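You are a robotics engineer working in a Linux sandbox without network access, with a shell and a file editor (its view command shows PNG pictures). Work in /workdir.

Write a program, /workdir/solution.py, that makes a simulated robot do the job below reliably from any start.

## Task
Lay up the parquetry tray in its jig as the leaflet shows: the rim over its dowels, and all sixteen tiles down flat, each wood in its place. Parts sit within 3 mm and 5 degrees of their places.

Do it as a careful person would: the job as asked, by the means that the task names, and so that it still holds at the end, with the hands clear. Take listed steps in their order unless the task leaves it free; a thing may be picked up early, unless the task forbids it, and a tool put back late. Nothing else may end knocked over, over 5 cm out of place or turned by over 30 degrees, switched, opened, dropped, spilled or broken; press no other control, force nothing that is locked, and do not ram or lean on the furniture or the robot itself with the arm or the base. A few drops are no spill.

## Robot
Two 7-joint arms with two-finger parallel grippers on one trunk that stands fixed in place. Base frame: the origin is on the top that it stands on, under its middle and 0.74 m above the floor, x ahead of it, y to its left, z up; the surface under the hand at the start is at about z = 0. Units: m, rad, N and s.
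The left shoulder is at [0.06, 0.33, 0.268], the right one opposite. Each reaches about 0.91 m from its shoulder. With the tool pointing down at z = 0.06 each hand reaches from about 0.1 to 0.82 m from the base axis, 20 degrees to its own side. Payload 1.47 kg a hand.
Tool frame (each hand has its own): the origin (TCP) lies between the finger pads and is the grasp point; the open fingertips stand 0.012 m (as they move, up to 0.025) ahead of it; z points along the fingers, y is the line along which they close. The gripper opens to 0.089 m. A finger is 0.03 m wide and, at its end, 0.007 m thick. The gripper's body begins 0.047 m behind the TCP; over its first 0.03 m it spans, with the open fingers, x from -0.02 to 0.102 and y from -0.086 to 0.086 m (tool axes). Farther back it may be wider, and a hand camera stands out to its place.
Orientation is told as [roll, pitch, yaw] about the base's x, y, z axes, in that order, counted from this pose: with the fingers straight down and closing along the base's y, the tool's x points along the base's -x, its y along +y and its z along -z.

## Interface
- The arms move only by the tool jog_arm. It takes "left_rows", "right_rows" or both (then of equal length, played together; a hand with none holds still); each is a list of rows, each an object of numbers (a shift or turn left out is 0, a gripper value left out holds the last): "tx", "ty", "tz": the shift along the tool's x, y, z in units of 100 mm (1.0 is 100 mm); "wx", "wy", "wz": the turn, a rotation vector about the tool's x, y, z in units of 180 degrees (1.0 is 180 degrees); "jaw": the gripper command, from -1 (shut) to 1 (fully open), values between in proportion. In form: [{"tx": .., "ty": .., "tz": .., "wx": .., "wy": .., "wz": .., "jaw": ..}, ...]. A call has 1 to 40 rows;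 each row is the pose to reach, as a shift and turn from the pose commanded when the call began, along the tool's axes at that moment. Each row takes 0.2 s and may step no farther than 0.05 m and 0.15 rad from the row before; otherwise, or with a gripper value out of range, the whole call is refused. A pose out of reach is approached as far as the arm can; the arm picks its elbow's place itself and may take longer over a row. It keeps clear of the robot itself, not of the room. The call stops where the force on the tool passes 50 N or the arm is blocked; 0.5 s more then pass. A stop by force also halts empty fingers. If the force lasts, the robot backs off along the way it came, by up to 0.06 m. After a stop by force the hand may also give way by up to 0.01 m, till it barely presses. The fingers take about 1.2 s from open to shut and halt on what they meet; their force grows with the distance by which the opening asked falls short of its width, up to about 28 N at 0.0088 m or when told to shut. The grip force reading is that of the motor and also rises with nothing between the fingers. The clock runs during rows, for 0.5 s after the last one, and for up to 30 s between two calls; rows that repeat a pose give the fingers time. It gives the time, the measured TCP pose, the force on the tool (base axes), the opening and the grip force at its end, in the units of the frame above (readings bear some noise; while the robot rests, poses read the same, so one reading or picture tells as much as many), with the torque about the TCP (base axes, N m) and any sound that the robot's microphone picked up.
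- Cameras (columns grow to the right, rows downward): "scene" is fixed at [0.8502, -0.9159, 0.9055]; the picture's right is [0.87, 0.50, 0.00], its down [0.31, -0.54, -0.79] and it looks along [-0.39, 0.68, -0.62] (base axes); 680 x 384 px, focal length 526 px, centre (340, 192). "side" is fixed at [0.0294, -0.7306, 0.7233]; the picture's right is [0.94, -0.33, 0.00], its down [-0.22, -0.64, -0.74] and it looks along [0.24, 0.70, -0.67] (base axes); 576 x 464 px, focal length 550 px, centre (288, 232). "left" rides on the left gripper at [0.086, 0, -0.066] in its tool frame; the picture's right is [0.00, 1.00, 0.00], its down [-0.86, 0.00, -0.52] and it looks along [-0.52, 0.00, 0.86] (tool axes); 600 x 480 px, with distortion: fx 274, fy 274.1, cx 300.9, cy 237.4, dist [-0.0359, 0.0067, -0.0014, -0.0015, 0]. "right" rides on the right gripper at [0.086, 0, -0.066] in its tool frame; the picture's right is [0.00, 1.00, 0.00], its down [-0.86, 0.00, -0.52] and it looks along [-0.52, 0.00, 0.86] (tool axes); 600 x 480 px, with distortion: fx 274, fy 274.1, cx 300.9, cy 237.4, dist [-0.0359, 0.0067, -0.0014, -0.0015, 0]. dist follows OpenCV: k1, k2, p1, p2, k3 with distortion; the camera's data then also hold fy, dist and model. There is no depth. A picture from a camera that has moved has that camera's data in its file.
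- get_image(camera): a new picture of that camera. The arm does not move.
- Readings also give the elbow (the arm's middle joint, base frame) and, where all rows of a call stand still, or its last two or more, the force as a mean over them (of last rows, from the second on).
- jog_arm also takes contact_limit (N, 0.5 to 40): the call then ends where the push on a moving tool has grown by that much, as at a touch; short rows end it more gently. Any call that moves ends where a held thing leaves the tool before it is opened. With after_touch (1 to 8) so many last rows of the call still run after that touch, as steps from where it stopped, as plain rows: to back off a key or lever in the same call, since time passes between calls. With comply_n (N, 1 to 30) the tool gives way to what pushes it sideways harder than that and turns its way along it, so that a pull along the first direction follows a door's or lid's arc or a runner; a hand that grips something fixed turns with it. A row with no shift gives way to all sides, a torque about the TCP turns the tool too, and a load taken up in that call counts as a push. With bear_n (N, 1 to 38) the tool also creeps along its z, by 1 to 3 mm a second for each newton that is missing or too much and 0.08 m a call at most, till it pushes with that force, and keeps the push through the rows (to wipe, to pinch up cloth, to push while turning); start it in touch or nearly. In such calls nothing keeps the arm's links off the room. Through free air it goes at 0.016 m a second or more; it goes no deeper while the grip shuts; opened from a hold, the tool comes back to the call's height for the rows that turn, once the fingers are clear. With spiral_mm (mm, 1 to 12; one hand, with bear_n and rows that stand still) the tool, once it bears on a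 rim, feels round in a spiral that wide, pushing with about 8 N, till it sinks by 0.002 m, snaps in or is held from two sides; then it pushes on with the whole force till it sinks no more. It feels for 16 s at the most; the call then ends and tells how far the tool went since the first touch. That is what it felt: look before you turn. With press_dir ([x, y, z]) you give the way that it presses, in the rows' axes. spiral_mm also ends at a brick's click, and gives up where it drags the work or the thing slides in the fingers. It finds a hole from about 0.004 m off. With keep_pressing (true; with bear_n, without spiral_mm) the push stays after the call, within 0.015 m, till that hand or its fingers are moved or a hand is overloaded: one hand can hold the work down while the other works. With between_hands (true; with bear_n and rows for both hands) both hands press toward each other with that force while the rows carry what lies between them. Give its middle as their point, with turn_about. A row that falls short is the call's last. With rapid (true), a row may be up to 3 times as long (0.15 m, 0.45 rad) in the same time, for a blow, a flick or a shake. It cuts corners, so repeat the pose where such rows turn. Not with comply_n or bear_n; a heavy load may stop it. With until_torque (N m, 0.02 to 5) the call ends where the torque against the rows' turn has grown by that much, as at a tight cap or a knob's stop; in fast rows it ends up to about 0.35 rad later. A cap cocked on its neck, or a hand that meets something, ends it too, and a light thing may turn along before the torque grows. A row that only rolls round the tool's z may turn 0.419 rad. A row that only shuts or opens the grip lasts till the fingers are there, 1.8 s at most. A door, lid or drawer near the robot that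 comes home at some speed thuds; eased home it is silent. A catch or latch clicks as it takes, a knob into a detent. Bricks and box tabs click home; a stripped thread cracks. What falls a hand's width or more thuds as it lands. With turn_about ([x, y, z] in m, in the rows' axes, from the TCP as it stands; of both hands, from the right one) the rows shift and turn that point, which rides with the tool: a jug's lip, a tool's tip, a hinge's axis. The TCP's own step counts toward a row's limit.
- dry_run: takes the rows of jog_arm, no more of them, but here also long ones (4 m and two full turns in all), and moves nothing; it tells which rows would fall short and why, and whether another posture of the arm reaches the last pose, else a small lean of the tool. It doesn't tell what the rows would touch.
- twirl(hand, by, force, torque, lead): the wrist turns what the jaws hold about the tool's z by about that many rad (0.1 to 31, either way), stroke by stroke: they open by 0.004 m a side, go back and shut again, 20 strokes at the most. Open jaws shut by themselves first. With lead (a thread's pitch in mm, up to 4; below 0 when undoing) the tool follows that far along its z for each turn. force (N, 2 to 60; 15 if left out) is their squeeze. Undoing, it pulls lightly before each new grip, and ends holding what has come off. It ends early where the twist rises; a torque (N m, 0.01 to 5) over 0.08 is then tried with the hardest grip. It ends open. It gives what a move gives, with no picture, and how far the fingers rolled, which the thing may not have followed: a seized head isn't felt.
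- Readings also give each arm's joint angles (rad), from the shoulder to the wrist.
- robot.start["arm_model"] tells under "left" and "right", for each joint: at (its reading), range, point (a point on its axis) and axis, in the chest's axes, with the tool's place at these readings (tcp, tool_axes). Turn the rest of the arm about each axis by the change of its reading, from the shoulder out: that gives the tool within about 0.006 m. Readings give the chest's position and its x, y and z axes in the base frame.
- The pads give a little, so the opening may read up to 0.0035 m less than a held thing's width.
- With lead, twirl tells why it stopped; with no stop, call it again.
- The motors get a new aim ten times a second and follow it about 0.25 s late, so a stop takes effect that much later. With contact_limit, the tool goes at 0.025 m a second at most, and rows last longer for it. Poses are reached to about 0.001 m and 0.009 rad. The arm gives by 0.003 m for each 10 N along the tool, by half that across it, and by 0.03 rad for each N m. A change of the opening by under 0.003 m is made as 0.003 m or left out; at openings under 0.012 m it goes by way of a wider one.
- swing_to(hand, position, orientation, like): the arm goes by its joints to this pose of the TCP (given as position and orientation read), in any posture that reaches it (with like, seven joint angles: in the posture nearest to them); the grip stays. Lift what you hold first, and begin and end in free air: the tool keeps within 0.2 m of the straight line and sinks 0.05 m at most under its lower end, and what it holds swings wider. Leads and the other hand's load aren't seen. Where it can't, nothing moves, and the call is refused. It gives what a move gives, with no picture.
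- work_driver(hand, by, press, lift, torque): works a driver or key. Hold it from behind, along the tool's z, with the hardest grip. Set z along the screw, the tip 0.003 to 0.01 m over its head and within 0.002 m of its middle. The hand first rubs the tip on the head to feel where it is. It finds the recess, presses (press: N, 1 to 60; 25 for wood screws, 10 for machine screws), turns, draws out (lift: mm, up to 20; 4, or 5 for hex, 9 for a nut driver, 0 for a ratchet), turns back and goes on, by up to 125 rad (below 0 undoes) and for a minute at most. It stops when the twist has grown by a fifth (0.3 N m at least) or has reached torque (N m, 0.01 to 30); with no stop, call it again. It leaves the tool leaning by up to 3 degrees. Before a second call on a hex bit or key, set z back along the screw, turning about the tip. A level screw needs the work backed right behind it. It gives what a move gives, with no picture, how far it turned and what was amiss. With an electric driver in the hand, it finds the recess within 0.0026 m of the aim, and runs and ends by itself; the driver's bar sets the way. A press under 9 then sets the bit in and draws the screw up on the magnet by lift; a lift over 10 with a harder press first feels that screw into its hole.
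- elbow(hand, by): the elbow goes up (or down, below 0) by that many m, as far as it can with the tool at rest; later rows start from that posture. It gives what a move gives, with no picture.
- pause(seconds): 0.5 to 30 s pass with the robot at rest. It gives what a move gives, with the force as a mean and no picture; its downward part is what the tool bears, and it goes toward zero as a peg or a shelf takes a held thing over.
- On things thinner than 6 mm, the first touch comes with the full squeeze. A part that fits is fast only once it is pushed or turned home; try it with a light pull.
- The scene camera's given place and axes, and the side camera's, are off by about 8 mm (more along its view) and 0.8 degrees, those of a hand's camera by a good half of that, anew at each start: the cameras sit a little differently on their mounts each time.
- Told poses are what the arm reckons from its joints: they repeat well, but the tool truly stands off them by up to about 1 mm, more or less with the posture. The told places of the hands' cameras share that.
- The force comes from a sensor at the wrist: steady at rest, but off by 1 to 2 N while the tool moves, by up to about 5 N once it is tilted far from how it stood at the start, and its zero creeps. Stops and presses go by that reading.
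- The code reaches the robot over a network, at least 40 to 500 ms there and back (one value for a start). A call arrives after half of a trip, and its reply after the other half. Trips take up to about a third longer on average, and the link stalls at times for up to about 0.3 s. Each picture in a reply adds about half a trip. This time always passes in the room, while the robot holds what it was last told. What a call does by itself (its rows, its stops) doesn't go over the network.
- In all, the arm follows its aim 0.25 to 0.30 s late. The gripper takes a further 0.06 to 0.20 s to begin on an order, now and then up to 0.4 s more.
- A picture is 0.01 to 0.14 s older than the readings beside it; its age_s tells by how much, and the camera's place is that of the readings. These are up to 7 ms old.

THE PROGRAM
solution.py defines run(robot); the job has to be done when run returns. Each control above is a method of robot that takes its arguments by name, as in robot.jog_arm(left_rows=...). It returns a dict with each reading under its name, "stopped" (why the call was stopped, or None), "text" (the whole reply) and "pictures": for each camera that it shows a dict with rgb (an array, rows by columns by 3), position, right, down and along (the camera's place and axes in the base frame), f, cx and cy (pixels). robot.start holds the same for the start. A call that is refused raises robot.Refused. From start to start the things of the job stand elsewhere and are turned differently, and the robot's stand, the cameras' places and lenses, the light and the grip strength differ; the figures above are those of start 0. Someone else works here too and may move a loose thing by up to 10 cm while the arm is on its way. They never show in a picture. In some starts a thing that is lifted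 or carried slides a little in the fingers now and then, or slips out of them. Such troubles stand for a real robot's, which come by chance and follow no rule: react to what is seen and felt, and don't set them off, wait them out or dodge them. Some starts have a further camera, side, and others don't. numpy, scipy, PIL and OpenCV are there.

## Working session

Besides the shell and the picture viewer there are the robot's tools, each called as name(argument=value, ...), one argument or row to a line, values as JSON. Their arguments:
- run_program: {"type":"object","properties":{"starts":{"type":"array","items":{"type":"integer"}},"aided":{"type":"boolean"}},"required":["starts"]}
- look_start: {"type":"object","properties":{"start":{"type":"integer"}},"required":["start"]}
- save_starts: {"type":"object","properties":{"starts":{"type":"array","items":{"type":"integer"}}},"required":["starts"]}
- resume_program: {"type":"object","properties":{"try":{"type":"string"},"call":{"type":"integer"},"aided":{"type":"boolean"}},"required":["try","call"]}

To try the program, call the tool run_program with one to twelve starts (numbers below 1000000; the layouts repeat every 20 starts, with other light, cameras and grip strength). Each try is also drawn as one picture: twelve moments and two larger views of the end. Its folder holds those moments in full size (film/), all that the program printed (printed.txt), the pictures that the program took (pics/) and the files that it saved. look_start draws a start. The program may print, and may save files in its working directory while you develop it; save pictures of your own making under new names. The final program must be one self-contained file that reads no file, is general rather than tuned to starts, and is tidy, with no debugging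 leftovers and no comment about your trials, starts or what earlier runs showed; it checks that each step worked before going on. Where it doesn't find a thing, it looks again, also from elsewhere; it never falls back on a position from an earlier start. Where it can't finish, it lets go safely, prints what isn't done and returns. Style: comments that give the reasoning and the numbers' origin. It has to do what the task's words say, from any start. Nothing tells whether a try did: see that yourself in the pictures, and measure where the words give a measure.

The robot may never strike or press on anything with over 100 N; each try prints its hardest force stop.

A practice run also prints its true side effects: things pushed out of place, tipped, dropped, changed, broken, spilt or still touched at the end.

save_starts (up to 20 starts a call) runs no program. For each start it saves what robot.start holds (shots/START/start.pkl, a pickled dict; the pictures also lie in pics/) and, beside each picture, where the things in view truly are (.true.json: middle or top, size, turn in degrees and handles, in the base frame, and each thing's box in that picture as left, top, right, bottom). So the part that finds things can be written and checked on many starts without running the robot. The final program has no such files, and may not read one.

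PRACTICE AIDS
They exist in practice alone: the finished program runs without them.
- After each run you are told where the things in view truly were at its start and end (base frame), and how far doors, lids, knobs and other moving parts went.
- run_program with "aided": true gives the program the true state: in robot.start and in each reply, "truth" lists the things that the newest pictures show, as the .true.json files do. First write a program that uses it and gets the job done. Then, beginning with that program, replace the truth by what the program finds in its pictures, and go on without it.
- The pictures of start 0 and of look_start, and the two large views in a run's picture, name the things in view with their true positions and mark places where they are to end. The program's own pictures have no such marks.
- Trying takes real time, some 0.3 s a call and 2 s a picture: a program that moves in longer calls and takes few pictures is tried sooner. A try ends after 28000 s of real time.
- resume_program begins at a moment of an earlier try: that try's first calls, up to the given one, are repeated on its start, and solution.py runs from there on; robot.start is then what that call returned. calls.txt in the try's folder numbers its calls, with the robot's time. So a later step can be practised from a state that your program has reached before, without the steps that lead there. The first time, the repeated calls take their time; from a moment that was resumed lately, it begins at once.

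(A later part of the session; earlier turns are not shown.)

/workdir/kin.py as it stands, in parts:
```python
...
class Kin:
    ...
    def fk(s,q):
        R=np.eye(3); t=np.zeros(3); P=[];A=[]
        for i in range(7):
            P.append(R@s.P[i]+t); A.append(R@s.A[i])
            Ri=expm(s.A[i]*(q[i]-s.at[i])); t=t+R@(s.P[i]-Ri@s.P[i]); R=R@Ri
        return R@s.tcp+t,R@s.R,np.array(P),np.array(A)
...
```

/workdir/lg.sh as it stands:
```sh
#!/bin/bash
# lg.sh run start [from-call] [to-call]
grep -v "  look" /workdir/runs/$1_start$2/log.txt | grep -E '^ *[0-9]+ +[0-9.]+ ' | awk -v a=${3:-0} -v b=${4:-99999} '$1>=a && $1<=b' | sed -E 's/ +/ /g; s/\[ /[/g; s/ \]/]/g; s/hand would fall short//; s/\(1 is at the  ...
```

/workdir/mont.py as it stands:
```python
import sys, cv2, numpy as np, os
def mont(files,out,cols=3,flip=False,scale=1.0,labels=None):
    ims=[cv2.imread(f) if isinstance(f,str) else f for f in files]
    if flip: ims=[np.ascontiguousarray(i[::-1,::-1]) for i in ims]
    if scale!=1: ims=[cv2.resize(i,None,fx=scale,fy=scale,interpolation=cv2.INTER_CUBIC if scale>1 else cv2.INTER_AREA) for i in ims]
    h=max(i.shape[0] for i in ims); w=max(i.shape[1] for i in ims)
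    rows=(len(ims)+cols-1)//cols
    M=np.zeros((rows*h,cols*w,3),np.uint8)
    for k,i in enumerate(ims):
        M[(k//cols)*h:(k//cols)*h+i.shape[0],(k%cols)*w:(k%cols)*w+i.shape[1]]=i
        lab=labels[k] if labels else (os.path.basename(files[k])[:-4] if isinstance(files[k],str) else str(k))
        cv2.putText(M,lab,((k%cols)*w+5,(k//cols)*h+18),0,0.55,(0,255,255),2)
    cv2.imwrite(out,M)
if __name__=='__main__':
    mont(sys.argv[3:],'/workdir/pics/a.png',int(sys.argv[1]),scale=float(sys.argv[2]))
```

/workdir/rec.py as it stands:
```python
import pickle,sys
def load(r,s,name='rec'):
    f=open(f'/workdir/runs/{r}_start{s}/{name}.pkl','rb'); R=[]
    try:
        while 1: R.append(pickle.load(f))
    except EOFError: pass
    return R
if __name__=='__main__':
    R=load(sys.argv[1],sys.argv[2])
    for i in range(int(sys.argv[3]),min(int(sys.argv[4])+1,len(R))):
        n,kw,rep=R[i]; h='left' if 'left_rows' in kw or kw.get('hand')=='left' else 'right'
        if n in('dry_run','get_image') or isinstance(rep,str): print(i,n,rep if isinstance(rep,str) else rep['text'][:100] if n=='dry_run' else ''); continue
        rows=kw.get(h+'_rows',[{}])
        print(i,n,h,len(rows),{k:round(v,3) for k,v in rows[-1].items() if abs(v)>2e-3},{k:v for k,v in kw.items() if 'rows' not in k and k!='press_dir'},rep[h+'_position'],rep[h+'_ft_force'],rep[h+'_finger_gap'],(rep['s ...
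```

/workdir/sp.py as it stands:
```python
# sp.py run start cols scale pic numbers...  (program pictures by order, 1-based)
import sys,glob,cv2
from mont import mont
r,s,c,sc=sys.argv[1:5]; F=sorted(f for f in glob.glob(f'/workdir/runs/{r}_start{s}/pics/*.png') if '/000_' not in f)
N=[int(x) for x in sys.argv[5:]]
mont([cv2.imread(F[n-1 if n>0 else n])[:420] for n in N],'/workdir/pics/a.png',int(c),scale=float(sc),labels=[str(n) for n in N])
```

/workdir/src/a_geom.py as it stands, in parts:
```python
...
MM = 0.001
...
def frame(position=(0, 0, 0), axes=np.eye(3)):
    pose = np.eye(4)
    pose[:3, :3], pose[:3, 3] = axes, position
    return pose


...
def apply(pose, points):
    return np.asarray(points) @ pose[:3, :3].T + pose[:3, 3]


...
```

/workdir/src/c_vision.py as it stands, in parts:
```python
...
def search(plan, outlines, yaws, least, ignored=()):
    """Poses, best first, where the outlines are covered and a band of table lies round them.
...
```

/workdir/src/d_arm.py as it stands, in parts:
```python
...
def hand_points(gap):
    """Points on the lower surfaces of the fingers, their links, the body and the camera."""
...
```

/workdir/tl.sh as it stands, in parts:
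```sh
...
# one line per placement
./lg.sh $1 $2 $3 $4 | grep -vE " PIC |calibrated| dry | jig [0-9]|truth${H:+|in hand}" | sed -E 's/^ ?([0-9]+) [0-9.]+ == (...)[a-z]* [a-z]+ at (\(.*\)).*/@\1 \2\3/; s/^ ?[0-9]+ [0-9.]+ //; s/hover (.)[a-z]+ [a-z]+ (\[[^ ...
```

```bash
cd /workdir && W=190 X='dry (l|r)|STOPPED' ./lg.sh 015 3 | cut -d' ' -f4-; W=170 X='dry (l|r)|STOPPED' ./lg.sh 015 14 | sed -E 's/^ ?[0-9]+ [0-9.]+ //; s/ \[[^[]*\]$//; s/ elb \[([^ ]+ [^ ]+) [^]]*\]/ \1/; s/TROUBLE.*(fell short|blocked.*\)).*/TR \1/; s/(l|r)(eft|ight) 0\./\1/' | paste - - | cut -c1-170
```

```text
e1.3 yaw-57 camz53 [176.4 -347.63] w 222 o 805 elb [0.38 0.29 0.1 1.1] dry False ok False 58 [-0.91 -0.62 0.34 2.95 0.37 1.41 0.13]
e1.4 yaw63 camz53 [174.17 -305.08] w 220 o 550 elb [0.65 0.3 0.1 1.3] dry False ok False 59 [0.38 -0.65 0.34 2.97 -0.07 1.34 -0.46]
e1.9 yaw-57 camz53 [170.41 -338.4] TROUBLE the right arm fell short [-0.34 -0.92 -0.07 2.89 0.13 1.62 0.27]
e2.0 yaw63 camz53 [169.17 -314.89] TROUBLE the right arm fell short [-0.12 -1.07 0.72 2.88 0.15 1.61 -0.91]
e2.5 yaw-57 camz53 [164.41 -329.18] TROUBLE the right arm fell short [-1. -0.91 0.35 2.86 0.39 1.76 0.11]
e2.6 yaw63 camz53 [164.18 -324.69] TROUBLE the right arm fell short [-0.15 -1.08 0.67 2.9 0.12 1.6 -0.91]
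einf yaw-57 camz152 [155.59 -315.6] TROUBLE the right arm fell short [-0.36 -1.92 0.8 3.02 0.4 1.71 0.72]
einf yaw123 camz152 [170.41 -338.4] TROUBLE the right arm fell short [-0.35 -0.84 -0.26 2.87 0.11 1.6 -2.56]
einf yaw123 camz53 [155.59 -315.6] TROUBLE the right arm fell short [0.05 -1.54 0.48 3.03 -0.01 1.57 -1.32]
einf yaw-57 camz152 [161.59 -324.82] TROUBLE the right arm fell short [-0.15 -1.71 0.59 3.05 0.14 1.59 0.96]
l238 0.338 h30 l0 w 178 o 691 0.46 0.15 dry True ok True 1	l238 0.338 h30 l15 w 236 o 737 -0.84 -0.25 dry True ok True 1
l238 0.338 h30 l25 w 274 o 768 -0.33 -0.19 dry True ok True 1	l238 0.338 h90 l0 w 178 o 691 0.18 0.02 dry True ok True 1
l238 0.338 h90 l15 w 192 o 752 -0.8 -0.21 dry True ok True 0	l238 0.338 h90 l25 w 210 o 791 -0.38 -0.15 dry True ok True 0
l238 0.338 h-90 l0 w 178 o 691 -0.42 -0.19 dry True ok True 0	l238 0.338 h-90 l15 w 192 o 752 -0.7 -0.02 dry True ok True 0
l238 0.338 h-90 l25 w 210 o 791 -0.18 -0.17 dry True ok True 0	l195 0.2625 h30 l0 w 151 o 608 0.48 0.12 dry True ok True 2
l195 0.2625 h30 l15 w 193 o 652 -0.81 -0.05 dry True ok True 0	l195 0.2625 h30 l25 w 225 o 682 -0.15 -0.15 dry True ok True 0
l195 0.2625 h-150 l0 w 151 o 608 -0.45 -0.11 dry True ok True 1	l195 0.2625 h-150 l15 w 193 o 652 -0.81 -0.04 dry True ok True 1
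l195 0.2625 h-150 l25 w 225 o 682 -0.16 -0.16 dry True ok True 1	l195 0.2625 h90 l0 w 151 o 608 0.27 0. dry True ok True 2
l195 0.2625 h90 l15 w 188 o 546 -0.42 -0.18 dry True ok True 1	l195 0.2625 h90 l25 w 218 o 508 -0.1 -0.1 dry True ok True 1
l195 0.2625 h-90 l0 w 151 o 608 -0.61 -0.08 dry True ok True 1	l195 0.2625 h-90 l15 w 188 o 546 -0.59 -0.26 dry True ok True 1
l195 0.2625 h-90 l25 w 218 o 508 -0.18 -0.18 dry True ok True 0	l195 0.312 h30 l0 w 136 o 656 -0.12 -0.13 dry False ok False 20
l195 0.312 h30 l15 w 190 o 700 -0.78 -0.14 dry True ok True 1	l195 0.312 h30 l25 w 227 o 729 -0.22 -0.04 dry True ok True 1
l195 0.312 h-150 l0 w 136 o 656 -0.24 -0.24 dry False ok False 20	l195 0.312 h-150 l15 w 190 o 700 -0.76 -0.17 dry True ok True 1
l195 0.312 h-150 l25 w 227 o 729 -0.27 -0.13 dry True ok True 1	l195 0.312 h90 l0 TR fell short
l195 0.312 h90 l15 w 158 o 594 0.35 0.2 dry False ok False 72	l195 0.312 h90 l25 w 181 o 555 0.37 0.19 dry True ok True 1
l195 0.312 h-90 l0 TR fell short	l195 0.312 h-90 l15 w 158 o 594 0.34 0.31 dry False ok False 67
l195 0.312 h-90 l25 w 181 o 555 0.49 0.2 dry True ok True 0	r238 0.338 h90 l0 TR fell short
r238 0.338 h90 l15 TR fell short	r238 0.338 h90 l25 TR fell short
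r238 0.338 h30 l0 TR fell short	r238 0.338 h30 l15 TR fell short
r238 0.338 h30 l25 TR fell short	r238 0.338 h150 l0 TR fell short
r238 0.338 h150 l15 w 678 o 234 0.91 0.64 dry False ok False 121	r238 0.338 h150 l25 w 672 o 271 0.72 0.26 dry False ok False 94
r195 0.2625 h90 l0 TR fell short	r195 0.2625 h90 l15 TR fell short
r195 0.2625 h90 l25 TR fell short	r195 0.2625 h30 l0 TR fell short
r195 0.2625 h30 l15 TR fell short	r195 0.2625 h30 l25 TR fell short
r195 0.2625 h150 l0 TR fell short	r195 0.2625 h150 l15 TR fell short
r195 0.2625 h150 l25 TR fell short	r195 0.312 h90 l0 TR fell short
r195 0.312 h90 l15 TR fell short	r195 0.312 h90 l25 TR fell short
r195 0.312 h30 l0 TR fell short	r195 0.312 h30 l15 TR fell short
r195 0.312 h30 l25 TR fell short	r195 0.312 h150 l0 TR fell short
r195 0.312 h150 l15 TR fell short	r195 0.312 h150 l25 TR fell short
```

```bash
cd /workdir && cat > t6.py <<'E'
from rec import load
from kin import *
import re
np.set_printoptions(precision=2,suppress=True,linewidth=200)
for r,s,h,lo,hi in (('015','3','right',0,50),('015','14','left',60,150),('014','3','right',374,374),('014','5','left',189,189)):
    R=load(r,s); K=Kin(R[0][2],h); seen=None
    for i,(n,kw,rep) in enumerate(R):
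        if n!='jog_arm' or not lo<=i<=hi or h+'_rows' not in kw: continue
        q=np.array(rep[h+'_joint angles']); p,Rm,P,A=K.fk(q); sh=P[0][:2]
        m=re.search(r'would ([^;]*);',rep['text']); m=m[1] if m else (rep['stopped'] or '')[30:80]
        def cross(i,j):
            t=np.linalg.lstsq(np.c_[A[i],-A[j]],P[j]-P[i],rcond=None)[0]; return P[i]+t[0]*A[i]
        w=cross(4,5); rad=lambda x: np.linalg.norm(np.atleast_2d(x)[:,:2]-sh,axis=1).min()*1e3
        body=p+np.array([(x,y,z) for x in(-.02,0,.02) for y in (-.06,.06) for z in (-.047,-.1)])@Rm.T
        fl=p-0.17*Rm[:,2]
        if (m or rad(w)<140) and (seen is None or np.linalg.norm(p-seen)>0.004):
            print(s,i,'j4 %.2f j6 %.2f tcp r%.0f z%.0f wrist r%.0f z%.0f body r%.0f flange r%.0f cam r%.0f'%(q[3],q[5],rad(p),p[2]*1e3,rad(w),w[2]*1e3,rad(body),rad(fl),rad(p+Rm@(.1,0,-.066))),m); seen=p
E
python3 t6.py
```

```text
3 5 j4 2.84 j6 1.69 tcp r120 z169 wrist r176 z416 body r95 flange r197 cam r220 meet the robot's body
3 9 j4 2.95 j6 1.41 tcp r118 z107 wrist r178 z352 body r93 flange r197 cam r217 meet the robot's body
3 14 j4 2.97 j6 1.34 tcp r117 z108 wrist r171 z349 body r91 flange r195 cam r214 meet the robot's body
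3 16 j4 2.89 j6 1.62 tcp r112 z174 wrist r145 z425 body r94 flange r180 cam r219 meet the robot's body
3 20 j4 2.88 j6 1.61 tcp r115 z172 wrist r170 z402 body r84 flange r186 cam r209 meet the robot's body
3 24 j4 2.86 j6 1.76 tcp r112 z177 wrist r159 z423 body r80 flange r182 cam r205 meet the robot's body
3 28 j4 2.90 j6 1.61 tcp r116 z174 wrist r163 z404 body r80 flange r182 cam r206 meet the robot's body
3 32 j4 3.02 j6 1.72 tcp r139 z198 wrist r121 z392 body r64 flange r129 cam r184 meet the robot's body
3 37 j4 2.87 j6 1.60 tcp r116 z172 wrist r164 z414 body r84 flange r189 cam r100 meet the robot's body
3 41 j4 3.00 j6 1.49 tcp r159 z209 wrist r93 z425 body r85 flange r147 cam r199 
3 43 j4 3.03 j6 1.57 tcp r144 z203 wrist r88 z415 body r69 flange r133 cam r178 meet the robot's body
3 45 j4 2.83 j6 1.41 tcp r193 z253 wrist r122 z464 body r119 flange r181 cam r223 
3 47 j4 3.06 j6 1.59 tcp r145 z202 wrist r92 z404 body r66 flange r126 cam r192 meet the robot's body
3 49 j4 2.86 j6 1.40 tcp r195 z252 wrist r124 z454 body r117 flange r176 cam r240 
14 65 j4 2.91 j6 1.64 tcp r152 z204 wrist r100 z451 body r89 flange r155 cam r152 
14 69 j4 3.17 j6 2.01 tcp r151 z85 wrist r116 z332 body r91 flange r151 cam r127 
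14 70 j4 2.88 j6 1.90 tcp r151 z200 wrist r120 z447 body r91 flange r150 cam r127 
14 74 j4 3.13 j6 1.07 tcp r154 z83 wrist r125 z337 body r105 flange r184 cam r126 
14 75 j4 2.86 j6 1.53 tcp r154 z200 wrist r123 z453 body r105 flange r183 cam r126 
14 82 j4 2.93 j6 1.57 tcp r151 z204 wrist r84 z451 body r89 flange r152 cam r139 
14 85 j4 3.16 j6 2.01 tcp r152 z85 wrist r117 z331 body r90 flange r152 cam r140 
14 86 j4 2.90 j6 1.83 tcp r151 z200 wrist r114 z447 body r89 flange r151 cam r139 
14 87 j4 2.83 j6 1.72 tcp r154 z203 wrist r130 z461 body r101 flange r180 cam r135 
14 90 j4 3.14 j6 1.15 tcp r153 z84 wrist r122 z339 body r100 flange r179 cam r135 
14 91 j4 2.86 j6 1.59 tcp r154 z201 wrist r119 z455 body r100 flange r178 cam r135 
14 97 j4 2.84 j6 2.03 tcp r151 z204 wrist r135 z453 body r98 flange r155 cam r232 
14 101 j4 3.16 j6 2.01 tcp r151 z85 wrist r117 z332 body r89 flange r151 cam r215 
14 102 j4 2.88 j6 1.90 tcp r151 z200 wrist r121 z447 body r89 flange r152 cam r215 
14 106 j4 3.13 j6 1.18 tcp r154 z84 wrist r124 z340 body r100 flange r179 cam r231 
14 107 j4 2.86 j6 1.61 tcp r153 z199 wrist r121 z455 body r99 flange r178 cam r230 
14 113 j4 2.96 j6 1.60 tcp r136 z204 wrist r62 z451 body r90 flange r136 cam r223 
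14 116 j4 3.16 j6 2.00 tcp r137 z104 wrist r104 z351 body r92 flange r137 cam r225 
14 117 j4 2.90 j6 1.92 tcp r138 z200 wrist r109 z447 body r92 flange r138 cam r225 
14 121 j4 3.13 j6 1.13 tcp r141 z83 wrist r123 z339 body r109 flange r179 cam r242 
14 122 j4 2.86 j6 1.57 tcp r140 z200 wrist r122 z455 body r108 flange r177 cam r242 
14 128 j4 2.95 j6 1.58 tcp r137 z204 wrist r68 z452 body r82 flange r142 cam r109 
14 132 j4 3.16 j6 2.01 tcp r138 z104 wrist r106 z350 body r93 flange r138 cam r85 
14 133 j4 2.92 j6 1.85 tcp r138 z200 wrist r101 z447 body r92 flange r138 cam r85 
14 137 j4 3.13 j6 1.13 tcp r141 z84 wrist r124 z339 body r109 flange r179 cam r91 
14 138 j4 2.85 j6 1.57 tcp r141 z200 wrist r123 z455 body r109 flange r178 cam r90 
14 145 j4 2.94 j6 1.65 tcp r137 z204 wrist r76 z452 body r75 flange r140 cam r184 meet the robot's body
14 147 j4 2.71 j6 1.56 tcp r188 z254 wrist r125 z503 body r126 flange r192 cam r232 
14 149 j4 2.93 j6 1.58 tcp r138 z203 wrist r97 z445 body r78 flange r152 cam r147 
3 374 j4 3.01 j6 1.28 tcp r133 z95 wrist r159 z346 body r103 flange r193 cam r233 : the arm was blocked (arm near the robot's body);
5 189 j4 2.93 j6 1.64 tcp r236 z46 wrist r201 z294 body r190 flange r237 cam r324 meet the robot's body
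```

```bash
cd /workdir && cat > t7.py <<'E'
from off import *
for r,s in [('014',x) for x in '1389']+[('015','3'),('015','14')]:
    R=load(r,s); last=None
    for i,(n,kw,rep) in enumerate(R):
        if n!='jog_arm' or isinstance(rep,str): continue
        h='left' if 'left_rows' in kw else 'right'; sh=np.array([.06,.33 if h=='left' else -.33])
        T=frame(rep[h+'_position'],Rotation.from_euler('xyz',rep[h+'_orientation']).as_matrix()@np.diag([-1.,1,-1]))
        P=apply(T,hand_points(rep[h+'_finger_gap'])); d=np.linalg.norm(P[:,:2]-sh,axis=1); k=d.argmin()
        bad='meet' in rep['text'] or 'blocked' in rep['text']
        if (d[k]<0.092 or bad and d[k]<.12) and (last is None or abs(last-d[k])>0.002): print(s,i,'%.0f'%(d[k]/MM),'z%.0f'%(P[k,2]/MM),'BAD' if bad else '',end=' | '); last=d[k]
    print()
E
python3 t7.py; python3 sp.py 013 7 2 0.9 -1 -3
```

```text
1 337 88 z115  | 1 341 91 z50  | 
3 374 92 z80 BAD | 3 375 89 z83  | 

9 401 83 z83  | 9 405 88 z18  | 
3 5 78 z159 BAD | 3 6 75 z159  | 3 16 73 z159 BAD | 3 20 71 z191 BAD | 3 24 68 z195 BAD | 3 32 60 z237 BAD | 3 37 68 z269 BAD | 3 41 78 z244  | 3 43 64 z239 BAD | 3 47 67 z240 BAD | 
14 50 83 z250  | 14 65 78 z252  | 14 66 83 z251  | 14 82 79 z251  | 14 87 92 z254  | 14 98 79 z251  | 14 103 91 z254  | 14 113 88 z250  | 14 128 75 z252  | 14 129 53 z251  | 14 133 55 z247  | 14 134 59 z275  | 14 139 70 z288  | 14 145 63 z252 BAD | 14 149 66 z253  | 14 154 68 z253  | 14 159 63 z251  | 14 164 82 z263  | 14 165 64 z253  | 14 170 70 z253  | 
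```

```bash
cd /workdir; ls; wc -l src/*; cat build.sh; cat src/a_geom.py src/b_kit.py
```

```text
__pycache__
body.py
build.sh
col.py
dims.py
ed.py
explib.py
kin.py
lg.sh
log.txt
maps.py
mkres.py
mont.py
off.py
pics
rec.py
runs
shots
snap.pkl
solution.py
sp.py
src
src_v1
start0
t1.py
t2.py
t3.py
t4.py
t5.py
t6.py
t7.py
tab.py
tl.sh
tv.py
vis0.py
vis1.py
  172 src/a_geom.py
  125 src/b_kit.py
  251 src/c_vision.py
  186 src/d_arm.py
  627 src/e_job.py
   36 src/x_drag.py
   38 src/x_exp.py
   20 src/x_prof.py
   14 src/x_state.py
   45 src/z_dev.py
 1514 total
#!/bin/bash
cd /workdir; cat src/a_geom.py src/b_kit.py src/c_vision.py src/d_arm.py src/e_job.py $1 src/z_dev.py > solution.py; python3 -m py_compile solution.py && wc -l solution.py
"""Lay up the parquetry tray: two rails and two ends over the dowels, then sixteen tiles.

Units are metres, radians and newtons; a pose is a 4 x 4 matrix in the base frame.
"""
import collections
import itertools

import cv2
import numpy as np
from scipy.spatial.transform import Rotation

# ------------------------------------------------------------------------------ geometry

MM = 0.001
DEG = np.pi / 180
SIN60 = np.sqrt(3) / 2
UP = np.array([0.0, 0.0, 1.0])


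def frame(position=(0, 0, 0), axes=np.eye(3)):
    pose = np.eye(4)
    pose[:3, :3], pose[:3, 3] = axes, position
    return pose


def flat(x=0.0, y=0.0, z=0.0, yaw=0.0):
    c, s = np.cos(yaw), np.sin(yaw)
    return frame((x, y, z), [[c, -s, 0], [s, c, 0], [0, 0, 1]])


def nudge(twist):
    """The pose for a shift and a rotation vector."""
    return frame(twist[:3], cv2.Rodrigues(np.array(twist[3:], float))[0])


def twist_of(pose):
    return np.r_[pose[:3, 3], Rotation.from_matrix(pose[:3, :3]).as_rotvec()]


def inverse(pose):
    return frame(-pose[:3, :3].T @ pose[:3, 3], pose[:3, :3].T)


def apply(pose, points):
    return np.asarray(points) @ pose[:3, :3].T + pose[:3, 3]


def shifted(pose, x=0.0, y=0.0, z=0.0):
    return frame(pose[:3, 3] + (x, y, z), pose[:3, :3])


def yaw_of(pose):
    return np.arctan2(pose[1, 0], pose[0, 0])


def wrap(angle, period=2 * np.pi):
    return (angle + period / 2) % period - period / 2


def unit(vectors):
    return vectors / np.maximum(np.linalg.norm(vectors, axis=-1, keepdims=True), 1e-12)


def apart(a, b):
    """The level distance between two poses."""
    return np.linalg.norm(a[:2, 3] - b[:2, 3])


def box(x0, x1, y0, y1):
    return [(x0, y0), (x1, y0), (x1, y1), (x0, y1)]


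def circle(centre, radius, count=16):
    angles = np.arange(count) * 2 * np.pi / count
    return np.add(centre, radius * np.c_[np.cos(angles), np.sin(angles)])


class Prism:
    """A convex outline drawn out from z0 to z1, with its edges rounded."""

    def __init__(self, outline, z0, z1, rounding=0.5 * MM, joint=None, foot=True):
        """`joint` numbers a side that lies against another prism and so shows no edge.
        Without `foot`, the lower edges are hidden or too faint to be used."""
        self.outline, self.top, self.rounding = np.array(outline, float), z1, rounding
        count = len(self.outline)
        along = unit(np.roll(self.outline, -1, 0) - self.outline)
        out = np.c_[along[:, 1], -along[:, 0], np.zeros(count)]
        out *= np.sign(cv2.contourArea(self.outline.astype(np.float32), True))
        self.normals = np.vstack([out, UP, -UP])
        self.offsets = np.r_[(out[:, :2] * self.outline).sum(1), z1, -z0]
        before = np.roll(out, 1, 0)
        core = np.c_[self.outline, np.zeros(count)]
        core -= rounding * (out + before) / (1 + (out * before).sum(1, keepdims=True))
        high, low = core + (z1 - rounding) * UP, core + (z0 + rounding) * UP
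        edges = []
        for i in range(count):
            j = (i + 1) % count
            if i != joint:
                edges.append((high[i], high[j], out[i], UP, count < 16))
                if foot:
                    edges.append((low[i], low[j], out[i], -UP, False))
                if j != joint and (foot or count == 16):
                    edges.append((low[j], high[j], out[i], out[j], False))
        self.start, self.end, self.face_a, self.face_b, self.crease = map(np.array, zip(*edges))

    def distance(self, points):
        """How far points lie outside (a lower bound; below zero inside)."""
        return (points @ self.normals.T - self.offsets).max(-1)

    def hides(self, eye, points, grow):
        """Whether the lines of sight pass through the prism, grown sideways. Its top is
        taken as 2 mm lower, so that it hides no edge that lies level with it."""
        offsets = self.offsets + np.r_[np.full(len(self.outline), grow), -2 * MM, 0]
        rate = (points - eye) @ self.normals.T
        reach = (offsets - self.normals @ eye) / np.where(rate == 0, 1e-12, rate)
        enter = np.where(rate < 0, reach, 0).max(1)
        return enter < np.minimum(np.where(rate >= 0, reach, 1).min(1), 1)

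    def edge_points(self, eye, spacing):
        """Points, tangents and weights along the edges that show from the eye, `spacing`
        rad apart. A rounded crease shows less sharply than an outline, and counts half."""
        sight = unit(eye - self.start)
        a, b = (sight * self.face_a).sum(1), (sight * self.face_b).sum(1)
        outline = (a > 0) != (b > 0)
        counts = np.linalg.norm(sight - unit(eye - self.end), axis=1) / spacing
        # Long edges get ten points at most, so that a part's short ends count as well.
        counts = np.clip(counts.astype(int), len(self.outline) == 16, 10)
        counts *= outline | (self.crease & (np.minimum(a, b) > 0.1))
        index = np.repeat(np.arange(len(counts)), counts)
        share = np.concatenate([(np.arange(n) + 0.75) / (n + 0.5) for n in counts])
        span = (self.end - self.start)[index]
        points = self.start[index] + span * share[:, None]
        middle = unit(self.face_a + self.face_b)[index]
        grazed = unit(np.cross(span, points - eye))
        grazed *= np.sign((grazed * middle).sum(1, keepdims=True))
        points += self.rounding * np.where(outline[index, None], grazed, middle)
        return points, unit(span), np.where(outline[index], 1.0, 0.5)


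class Part:
    """A rigid thing at a pose: prisms, and the mouths of holes as (x, y, z)."""

    def __init__(self, kind, pose, wood=None):
        self.kind, self.pose, self.wood = kind, pose, wood
        self.prisms, self.holes = SHAPES[kind], HOLES.get(kind, ())

    def distance(self, points):
        points = apply(inverse(self.pose), points)
        return min(prism.distance(points).min() for prism in self.prisms)

    def hides(self, eye, points, grow=1 * MM):
        back = inverse(self.pose)
        eye, points = apply(back, eye), apply(back, points)
        return np.any([prism.hides(eye, points, grow) for prism in self.prisms], axis=0)

    def edge_points(self, eye, spacing):
        eye, found = apply(inverse(self.pose), eye), []
        for prism in self.prisms:
            points, tangents, weights = prism.edge_points(eye, spacing)
            for other in self.prisms:
                if other is not prism and len(points):
                    weights = weights * ~other.hides(eye, points, 1 * MM)
            found.append((points, tangents, weights))
        for hole in self.holes:
            ring = np.c_[circle((0, 0), 1), np.zeros(16)]
            found.append((hole + HOLE_RADIUS * ring, np.cross(UP, ring), np.ones(16)))
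        points, tangents, weights = map(np.concatenate, zip(*found))
        shown = weights > 0
        return (apply(self.pose, points[shown]), tangents[shown] @ self.pose[:3, :3].T,
                weights[shown])


# ------------------------------------------------------------------------------- the kit
# Sizes are those of the parts as the hand cameras measure them. The tray is a hexagon on a
# triangular lattice of 50 mm, whose rows lie 43.3 mm apart; the tiles are 0.3 mm smaller.

PITCH = 50 * MM
ROW = PITCH * SIN60
TILE_SIDE = 49.7 * MM
TILE_WIDTH = TILE_SIDE * SIN60
TILE_HEIGHT = 14 * MM
RIM_WIDTH, RIM_HEIGHT = 18 * MM, 26 * MM
MITRE = RIM_WIDTH / np.sqrt(3)
BOARD_TOP, FLOOR, DOWEL_TOP = 9 * MM, 19 * MM, 44 * MM
HOLE_RADIUS = 4.4 * MM
RAIL_HALF, LEG = 85.25 * MM, 120.8 * MM

# The jig's x points away from the robot and its y along the tray. A rail's x runs along it
# and its y to the inner side. An end's origin is its outer corner, its x points outward.
RAIL_AT, END_AT = 95.85 * MM, 146.2 * MM
DOWELS = [(i * x, j * y) for x, y in ((RAIL_AT, 50 * MM), (47.8 * MM, 108.15 * MM))
          for i in (1, -1) for j in (1, -1)]


def leg_point(side, along, inward):
    return along * np.array([-0.5, side * SIN60]) + inward * np.array([-SIN60, -side * 0.5])


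HANDLE = [(-20 * MM, -37 * MM), (21 * MM, -31 * MM), (21 * MM, 31 * MM), (-20 * MM, 37 * MM)]
SHAPES = {
    'jig': [Prism(box(-0.125, 0.125, -0.17, 0.17), 0, BOARD_TOP),
            Prism(MM * np.array([(0, -147.4), (106.2, -86.1), (106.2, 86.1), (0, 147.4),
                                 (-106.2, 86.1), (-106.2, -86.1)]), BOARD_TOP, FLOOR, foot=False)]
           + [Prism(circle(at, 4 * MM), FLOOR, DOWEL_TOP, 1 * MM, foot=False) for at in DOWELS],
    'tile': [Prism(TILE_SIDE * np.array([(SIN60, 0), (0, 0.5), (-SIN60, 0), (0, -0.5)]),
                   0, TILE_HEIGHT, 1 * MM)],
    'rail': [Prism([(-RAIL_HALF, -RIM_WIDTH / 2), (RAIL_HALF, -RIM_WIDTH / 2),
                    (RAIL_HALF - MITRE, RIM_WIDTH / 2), (MITRE - RAIL_HALF, RIM_WIDTH / 2)],
                   0, RIM_HEIGHT)],
    'end': [Prism([leg_point(side, 0, 0), leg_point(side, LEG, 0),
                   leg_point(side, LEG - MITRE, RIM_WIDTH), leg_point(side, MITRE, RIM_WIDTH)],
                  0, RIM_HEIGHT, joint=3) for side in (1, -1)],
}
HOLES = {'rail': [np.array([side * 50 * MM, 0, RIM_HEIGHT]) for side in (1, -1)],
         'end': [np.r_[leg_point(side, LEG / 2, RIM_WIDTH / 2), RIM_HEIGHT] for side in (1, -1)]}

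# The leaflet stands like a tent: 425 mm wide, its face leaning back by 30 degrees to a ridge
# 270 mm high. The prism lies on its side, with its origin in the middle of the front foot.
LEAFLET_HALF = 0.213
SHAPES['leaflet'] = [Prism([(0, 0), (0.3, 0), (0.15, 0.27)], -LEAFLET_HALF, LEAFLET_HALF)]
ON_ITS_SIDE = nudge([0, 0, 0, 90 * DEG, 0, 0])


RIM_PLACES = [('rail', flat(RAIL_AT, 0, FLOOR, 90 * DEG)),
              ('rail', flat(-RAIL_AT, 0, FLOOR, -90 * DEG)),
              ('end', flat(0, END_AT, FLOOR, 90 * DEG)),
              ('end', flat(0, -END_AT, FLOOR, -90 * DEG))]

# How a tile keeps off a wall while it is lowered, and by how much:
OPEN = 'open', 3 * MM           # clear of the arm's errors
WIDE = 'open', 7 * MM           # farther, where a tip would else graze a third wall
GUIDE = 'guide', 3 * MM         # the rim, felt for first, since a tile stands opposite
CORNERED = 'finger', 17 * MM    # the rim, with a finger between; the tile is pushed home after
ENCLOSED = 'slot', 0.0          # there are tiles on both sides

# The pattern, as the leaflet's view from above has it, four tiles to each of its steps 4 to 7.
# Each line: the wood; the tile's middle, in pitches to the right and rows up; and the two walls
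# that it is pressed home against, by the direction toward them (degrees on the leaflet, 0 to
# the right and 90 up). Pressing each tile home gathers all the play for the last ones.
PATTERN = [
    ('maple', -1.25, -1.5, {270: OPEN, 210: CORNERED}),
    ('maple', -1.75, -0.5, {270: OPEN, 210: WIDE}),
    ('walnut', -1.75, 0.5, {150: OPEN, 270: OPEN}),
    ('walnut', -1.25, 1.5, {90: GUIDE, 150: CORNERED}),
    ('maple', -0.25, -1.5, {270: OPEN, 210: OPEN}),
    ('cherry', -1, 0, {150: OPEN, 210: WIDE}),
    ('walnut', -0.25, -0.5, {270: OPEN, 150: OPEN}),
    ('maple', -0.25, 0.5, {270: OPEN, 210: WIDE}),
    ('walnut', -0.25, 1.5, {90: GUIDE, 150: OPEN}),
    ('cherry', 0.5, 1, {210: OPEN, 150: WIDE}),
    ('cherry', 0.5, -1, {150: OPEN, 210: WIDE}),
    ('walnut', 1.25, -1.5, {330: GUIDE, 270: CORNERED}),
    ('maple', 1.25, 1.5, {30: GUIDE, 90: CORNERED}),
    ('cherry', 2, 0, {330: CORNERED, 30: CORNERED}),
    ('maple', 1.25, -0.5, {270: ENCLOSED, 30: ENCLOSED}),
    ('walnut', 1.25, 0.5, {}),
]
# All tiles of one wood lie alike: the direction of their long diagonal on the leaflet.
GRAIN = {'walnut': 30, 'cherry': 90, 'maple': 150}


def direction(degrees):
    """A direction on the leaflet in the jig's frame: the leaflet's right is the jig's -y."""
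    return np.array([np.sin(degrees * DEG), -np.cos(degrees * DEG), 0])


class Place:
    """Where a part belongs, in the jig's frame, and by which way a tile gets there."""

    def __init__(self, kind, pose, wood=None, walls=()):
        self.kind, self.wood = kind, wood
        self.pose = self.entry = self.release = pose
        self.walls = np.reshape([direction(degrees) for degrees in walls], (-1, 3))
        self.gaps = []      # (kind, width, the shift that closes it by one and keeps the other)
        for degrees, way in zip(walls, np.linalg.pinv(self.walls).T):
            how, gap = walls[degrees]
            self.gaps.append((how, gap, way))
            self.entry = shifted(self.entry, *(-gap * way))
            if how == 'finger':
                self.release = shifted(self.release, *(-gap * way))

    def way_home(self, pose):
        """The shift that closes what gaps over 2 mm a tile has left, where its back is free."""
        gaps = self.walls @ (self.pose - pose)[:3, 3]
        return sum((gap * way for gap, (how, _, way) in zip(gaps, self.gaps)
                    if gap > 2 * MM and how in ('open', 'finger')), np.zeros(3))

    def __str__(self):
        x, y = self.pose[:2, 3] / MM
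        return f'{self.wood or "rim"} {self.kind} at ({x:.0f}, {y:.0f}) mm in the jig'


PLACES = [Place(kind, pose) for kind, pose in RIM_PLACES] + [
    Place('tile', flat(up * ROW, -right * PITCH, FLOOR, (GRAIN[wood] - 90) * DEG), wood, walls)
    for wood, right, up, walls in PATTERN]
```

```bash
cd /workdir; cat src/c_vision.py
```

```text
# -------------------------------------------------------------------------------- vision

# The hand camera as the task gives it, in the tool frame; calibration corrects it.
ALONG = unit(np.array([-0.5176, 0, 0.8556]))
MOUNT = frame((0.086, 0, -0.066), np.array([(0, 1, 0), np.cross(ALONG, (0, 1, 0)), ALONG]).T)
HAND_ROW = 415      # below this row of a picture the gripper's body and links begin
EDGE_STEP = 4       # the least change of colour per pixel that counts as an edge


def tip_ahead(gap):
    """How far the fingertips stand ahead of the TCP: they swing on links as they open."""
    return MM * np.interp(gap / MM, (0, 22.4, 44.5, 58.1, 75, 88.7),
                          (24.2, 25.2, 23.6, 21.4, 17, 12))


def finger_prisms(gap):
    """What the fingers and their links hide, in the tool frame."""
    tip = tip_ahead(gap)
    return [Prism(box(-0.016, 0.016, side * gap / 2, side * (gap / 2 + thick)),
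                  tip - far, tip - near + 2 * MM)
            for side in (1, -1)
            for thick, near, far in ((0.008, 0, 0.024), (0.016, 0.016, 0.05), (0.05, 0.04, 0.07))]


class View:
    """A picture of a hand camera, with the tool's pose at that moment."""

    def __init__(self, picture, arm):
        self.arm, self.tool, self.fingers = arm, arm.pose, finger_prisms(arm.gap)
        self.image = cv2.GaussianBlur(picture['rgb'].astype(np.float32), (0, 0), 0.7)
        self.focal = np.array([picture['f'], picture.get('fy', picture['f'])])
        self.centre = np.array([picture['cx'], picture['cy']])
        self.distortion = picture.get('dist', np.zeros(5))

    @property
    def camera(self):
        return self.tool @ self.arm.mount

    def project(self, points):
        points = apply(inverse(self.camera), points)
        depth = np.maximum(points[..., 2], 1 * MM)
        x, y = np.clip(points[..., 0] / depth, -2, 2), np.clip(points[..., 1] / depth, -2, 2)
        k1, k2, p1, p2, k3 = self.distortion
        r = x * x + y * y
        scale = 1 + r * (k1 + r * (k2 + r * k3))
        return self.centre + self.focal * np.stack(
            [x * scale + 2 * p1 * x * y + p2 * (r + 2 * x * x),
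             y * scale + 2 * p2 * x * y + p1 * (r + 2 * y * y)], -1)

    def sample(self, pixels):
        """The colours at an (n, m, 2) array of pixels."""
        return cv2.remap(self.image, pixels.astype(np.float32), None, cv2.INTER_LINEAR,
                         borderMode=cv2.BORDER_REPLICATE)

    def shows(self, points, others=()):
        """Which points lie in the picture, hidden by neither the fingers nor other parts."""
        pixels = self.project(points)
        shown = ((pixels > 5) & (pixels < (self.image.shape[1] - 5, HAND_ROW))).all(1)
        in_tool = apply(inverse(self.tool), points)
        for finger in self.fingers:
            shown &= ~finger.hides(self.arm.mount[:3, 3], in_tool, 1.5 * MM)
        for other in others:
            shown &= ~other.hides(self.camera[:3, 3], points)
        return shown

    def edge_errors(self, part, others, window):
        """Compare the part's edges with the picture's, looking `window` pixels to each side.

        Returns the edge points, the change of their errors per metre that they move, the
        errors in pixels, and their weights (zero where the picture has no edge)."""
        points, tangents, weights = part.edge_points(self.camera[:3, 3], 3.5 / self.focal[0])
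        shown = self.shows(points, [other for other in others if other is not part])
        points, tangents, weights = points[shown], tangents[shown], weights[shown]
        if not len(points):
            return points, points, weights, weights
        pixels = self.project(points)
        slopes = (self.project(points[:, None] + 1e-4 * np.eye(3)) - pixels[:, None]) / 1e-4
        along = unit((slopes * tangents[:, :, None]).sum(1))
        across = np.c_[-along[:, 1], along[:, 0]]
        offsets = np.arange(-window - 1, window + 1.1, 0.5)
        lines = pixels[:, None] + offsets[:, None] * across[:, None]
        colours = sum(self.sample(lines + k * along[:, None]) for k in (-1, 0, 1)) / 3
        steps = np.linalg.norm(colours[:, 2:] - colours[:, :-2], axis=2)
        before, step, after, offsets = steps[:, :-2], steps[:, 1:-1], steps[:, 2:], offsets[2:-2]
        # Of the peaks, a strong and near one is the likeliest; a parabola gives its middle.
        merit = np.sqrt(step) * np.exp(-0.5 * (offsets / window) ** 2)
        merit *= (step > before) & (step >= after) & (step > EDGE_STEP)
        best = np.arange(len(points)), merit.argmax(1)
        bend = np.minimum(before - 2 * step + after, -1e-6)[best]
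        found = offsets[best[1]] + 0.25 * np.clip((before - after)[best] / bend, -1, 1)
        weights = weights * np.minimum(step[best] / 15, 1) * (merit[best] > 0)
        return points, (slopes * across[:, None]).sum(2), -found, weights

    def colour_of(self, part, others=()):
        """The median colour of a tile's upper face, or None if it is hidden."""
        spots = np.vstack([circle((0, 0), radius * MM) * (1.5, 1) for radius in (5, 10, 14)])
        spots = apply(part.pose, np.c_[spots, np.full(len(spots), TILE_HEIGHT)])
        spots = spots[self.shows(spots, [other for other in others if other is not part])]
        return np.median(self.sample(self.project(spots)[None])[0], 0) if len(spots) > 8 else None


def twist_slopes(pose, points, slopes):
    """How edge errors change as the points shift and turn with the given frame."""
    slopes = slopes @ pose[:3, :3]
    return np.c_[slopes, np.cross(apply(inverse(pose), points), slopes)]


def robust_step(jacobian, errors, weights, value, spread, window):
    """One Gauss-Newton step that discounts stray edges and trusts zero within `spread`."""
    prior, step = np.asarray(spread, float) ** -2, np.zeros(len(value))
    for _ in range(6):
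        trust = 2 * weights / (1 + ((errors + jacobian @ step) / (0.45 * window)) ** 2) ** 2
        step = -np.linalg.solve(jacobian.T @ (trust[:, None] * jacobian) + np.diag(prior),
                                jacobian.T @ (trust * errors) + prior * value)
    return step


def matched(errors, weights):
    """The share of the expected edge points that the picture bears out."""
    return np.sum((weights > 0) & (abs(errors) < 1.2)) / max(len(errors), 12)


FIXED = 1e-6
LYING = (0.01, 0.01, FIXED, FIXED, FIXED, 0.2)      # a part can only shift and turn on its base


def fit(parts, view, others, spread=LYING, windows=(7, 5, 4, 3, 2, 2), about=None):
    """Move the parts as one till their edges lie on those of the picture; return how well they
    do. `spread` is how far they may shift and turn, in the frame `about` (the first's own)."""
    about = parts[0].pose if about is None else about
    relative, twist = [inverse(about) @ part.pose for part in parts], np.zeros(6)
    for window in windows:
        points, slopes, errors, weights = map(np.concatenate, zip(
            *(view.edge_errors(part, others, window) for part in parts)))
        twist += robust_step(twist_slopes(about @ nudge(twist), points, slopes), errors, weights,
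                             twist, spread, window)
        for part, pose in zip(parts, relative):
            part.pose = about @ nudge(twist) @ pose
    return matched(errors, weights)


def calibrate(arm, jig, views):
    """Find the camera's true mount, and the jig's pose, from views taken all round it.

    The spreads follow the task's figures: a camera sits up to about 10 mm and 0.8 degrees
    off its given place, and a told pose is off by a few tenths of a millimetre."""
    spread = np.r_[[5 * MM] * 2, 10 * MM, [15e-3] * 3, LYING,
                   ([0.3 * MM] * 3 + [1e-3] * 3) * len(views)]
    value, start, told = np.zeros(len(spread)), jig.pose, [view.tool for view in views]
    for window in (14, 12, 10, 8, 5, 3, 2, 2):
        blocks = []
        for i, view in enumerate(views):
            points, slopes, errors, weights = view.edge_errors(jig, (), window)
            jacobian = np.zeros((len(points), len(value)))
            jacobian[:, :6] = -twist_slopes(view.camera, points, slopes)
            jacobian[:, 6:12] = twist_slopes(jig.pose, points, slopes)
            jacobian[:, 12 + 6 * i:18 + 6 * i] = -twist_slopes(view.tool, points, slopes)
            blocks.append((jacobian, errors, weights))
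        jacobian, errors, weights = map(np.concatenate, zip(*blocks))
        value += robust_step(jacobian, errors, weights, value, spread, window)
        arm.mount, jig.pose = MOUNT @ nudge(value[:6]), start @ nudge(value[6:12])
        for view, pose, error in zip(views, told, value[12:].reshape(-1, 6)):
            view.tool = pose @ nudge(error)
    return matched(errors, weights)


# A plan of the table, as far as the arms reach: rows run along x, columns along y.
CELL = 2.5 * MM
CORNER = np.array([-0.15, -1.0])
GRID = np.stack(np.meshgrid(CORNER[0] + CELL * np.arange(380), CORNER[1] + CELL * np.arange(800),
                            [0.0], indexing='ij'), -1)[:, :, 0]


def blueness(colours):
    return np.log((colours[..., 2] + 8) / (colours[..., 0] + 8))


def table_colour(views):
    """The table is blue, and fills most of what the survey sees within 0.35 m."""
    colours = []
    for view in views:
        points = GRID[::4, ::4].reshape(-1, 3)
        points = points[np.linalg.norm(points[:, :2] - view.camera[:2, 3], axis=1) < 0.35]
        colours.append(view.sample(view.project(points[view.shows(points)])[None])[0])
    colours = np.vstack(colours)
    return np.median(colours[blueness(colours) > np.median(blueness(colours))], 0)


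def footprints(view, height):
    """The plan as one view has it: 1 where something of that height stands, -1 on bare
    table, 0 where it can't tell.

    A thing stands on a cell only if the cell's whole column is seen against something that
    isn't table. That takes the slanting view out of the things' outlines."""
    covered = blueness(view.image) < 0.5 * blueness(view.arm.table) - 0.04
    signs = np.where(covered, 1, -1).astype(np.float32)
    signs[HAND_ROW:] = 0
    for finger in view.fingers:
        pixels = view.project(apply(view.tool, np.vstack([finger.start, finger.end])))
        hull = cv2.convexHull(pixels.astype(np.int32))
        cv2.fillConvexPoly(signs, hull, 0)
        cv2.polylines(signs, [hull], True, 0, 9)
    plan = np.zeros(GRID.shape[:2], np.float32)
    # Farther off than 55 degrees from straight down, things hide too much of each other.
    near = np.linalg.norm(GRID[..., :2] - view.camera[:2, 3], axis=-1) < 1.43 * view.camera[2, 3]
    rows, columns = np.flatnonzero(near.any(1)), np.flatnonzero(near.any(0))
    window = np.s_[rows[0]:rows[-1] + 1, columns[0]:columns[-1] + 1]
    plan[window] = near[window] * np.min([
        cv2.remap(signs, view.project(GRID[window] + z * UP).astype(np.float32), None,
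                  cv2.INTER_LINEAR) for z in (1 * MM, height / 2, height - 1 * MM)], 0)
    return plan


def paint(outlines, pose, shape, corner, grow=0.0):
    """A mask of the outlines at that pose, on cells counted from `corner`."""
    mask = np.zeros(shape, np.uint8)
    for outline in outlines:
        points = np.asarray(outline) @ pose[:2, :2].T + pose[:2, 3]
        cells = np.round(16 * (points - corner)[:, ::-1] / CELL).astype(np.int32)
        cv2.fillConvexPoly(mask, cells, 1, shift=4)
    return cv2.distanceTransform(1 - mask, cv2.DIST_L2, 3) <= grow / CELL


def search(plan, outlines, yaws, least, ignored=()):
    """Poses, best first, where the outlines are covered and a band of table lies round them.
    A perfect match scores 1; half of the band covered, or of the outlines bare, scores 0.5."""
    half = int(max(np.linalg.norm(outline, axis=1).max() for outline in outlines) / CELL) + 5
    shape, corner = (2 * half + 1,) * 2, -half * CELL
    x, y, width, height = cv2.boundingRect((plan > 0).astype(np.uint8))
    if not width:
        return []
    x, y = max(x - 8, 0), max(y - 8, 0)
    plan = plan[y:y + height + 16, x:x + width + 16]
    best, best_yaw = np.full(plan.shape, -1.0), np.zeros(plan.shape)
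    for yaw in yaws:
        turn = flat(yaw=yaw)
        inside = paint(outlines, turn, shape, corner)
        band = paint(outlines, turn, shape, corner, 8 * MM) & ~inside
        band &= ~paint(ignored, turn, shape, corner, 4 * MM)
        kernel = (inside / inside.sum() - band / band.sum()).astype(np.float32) / 2
        score = cv2.filter2D(plan, -1, kernel, borderType=cv2.BORDER_CONSTANT)
        best_yaw[score > best], best = yaw, np.maximum(score, best)
    found = []
    while best.max() > least:
        row, column = np.unravel_index(best.argmax(), best.shape)
        place = CORNER + CELL * np.array([row + y, column + x])
        found.append((best[row, column], flat(*place, yaw=best_yaw[row, column])))
        cv2.circle(best, (int(column), int(row)), int(0.035 / CELL), -1, -1)
    return found
```

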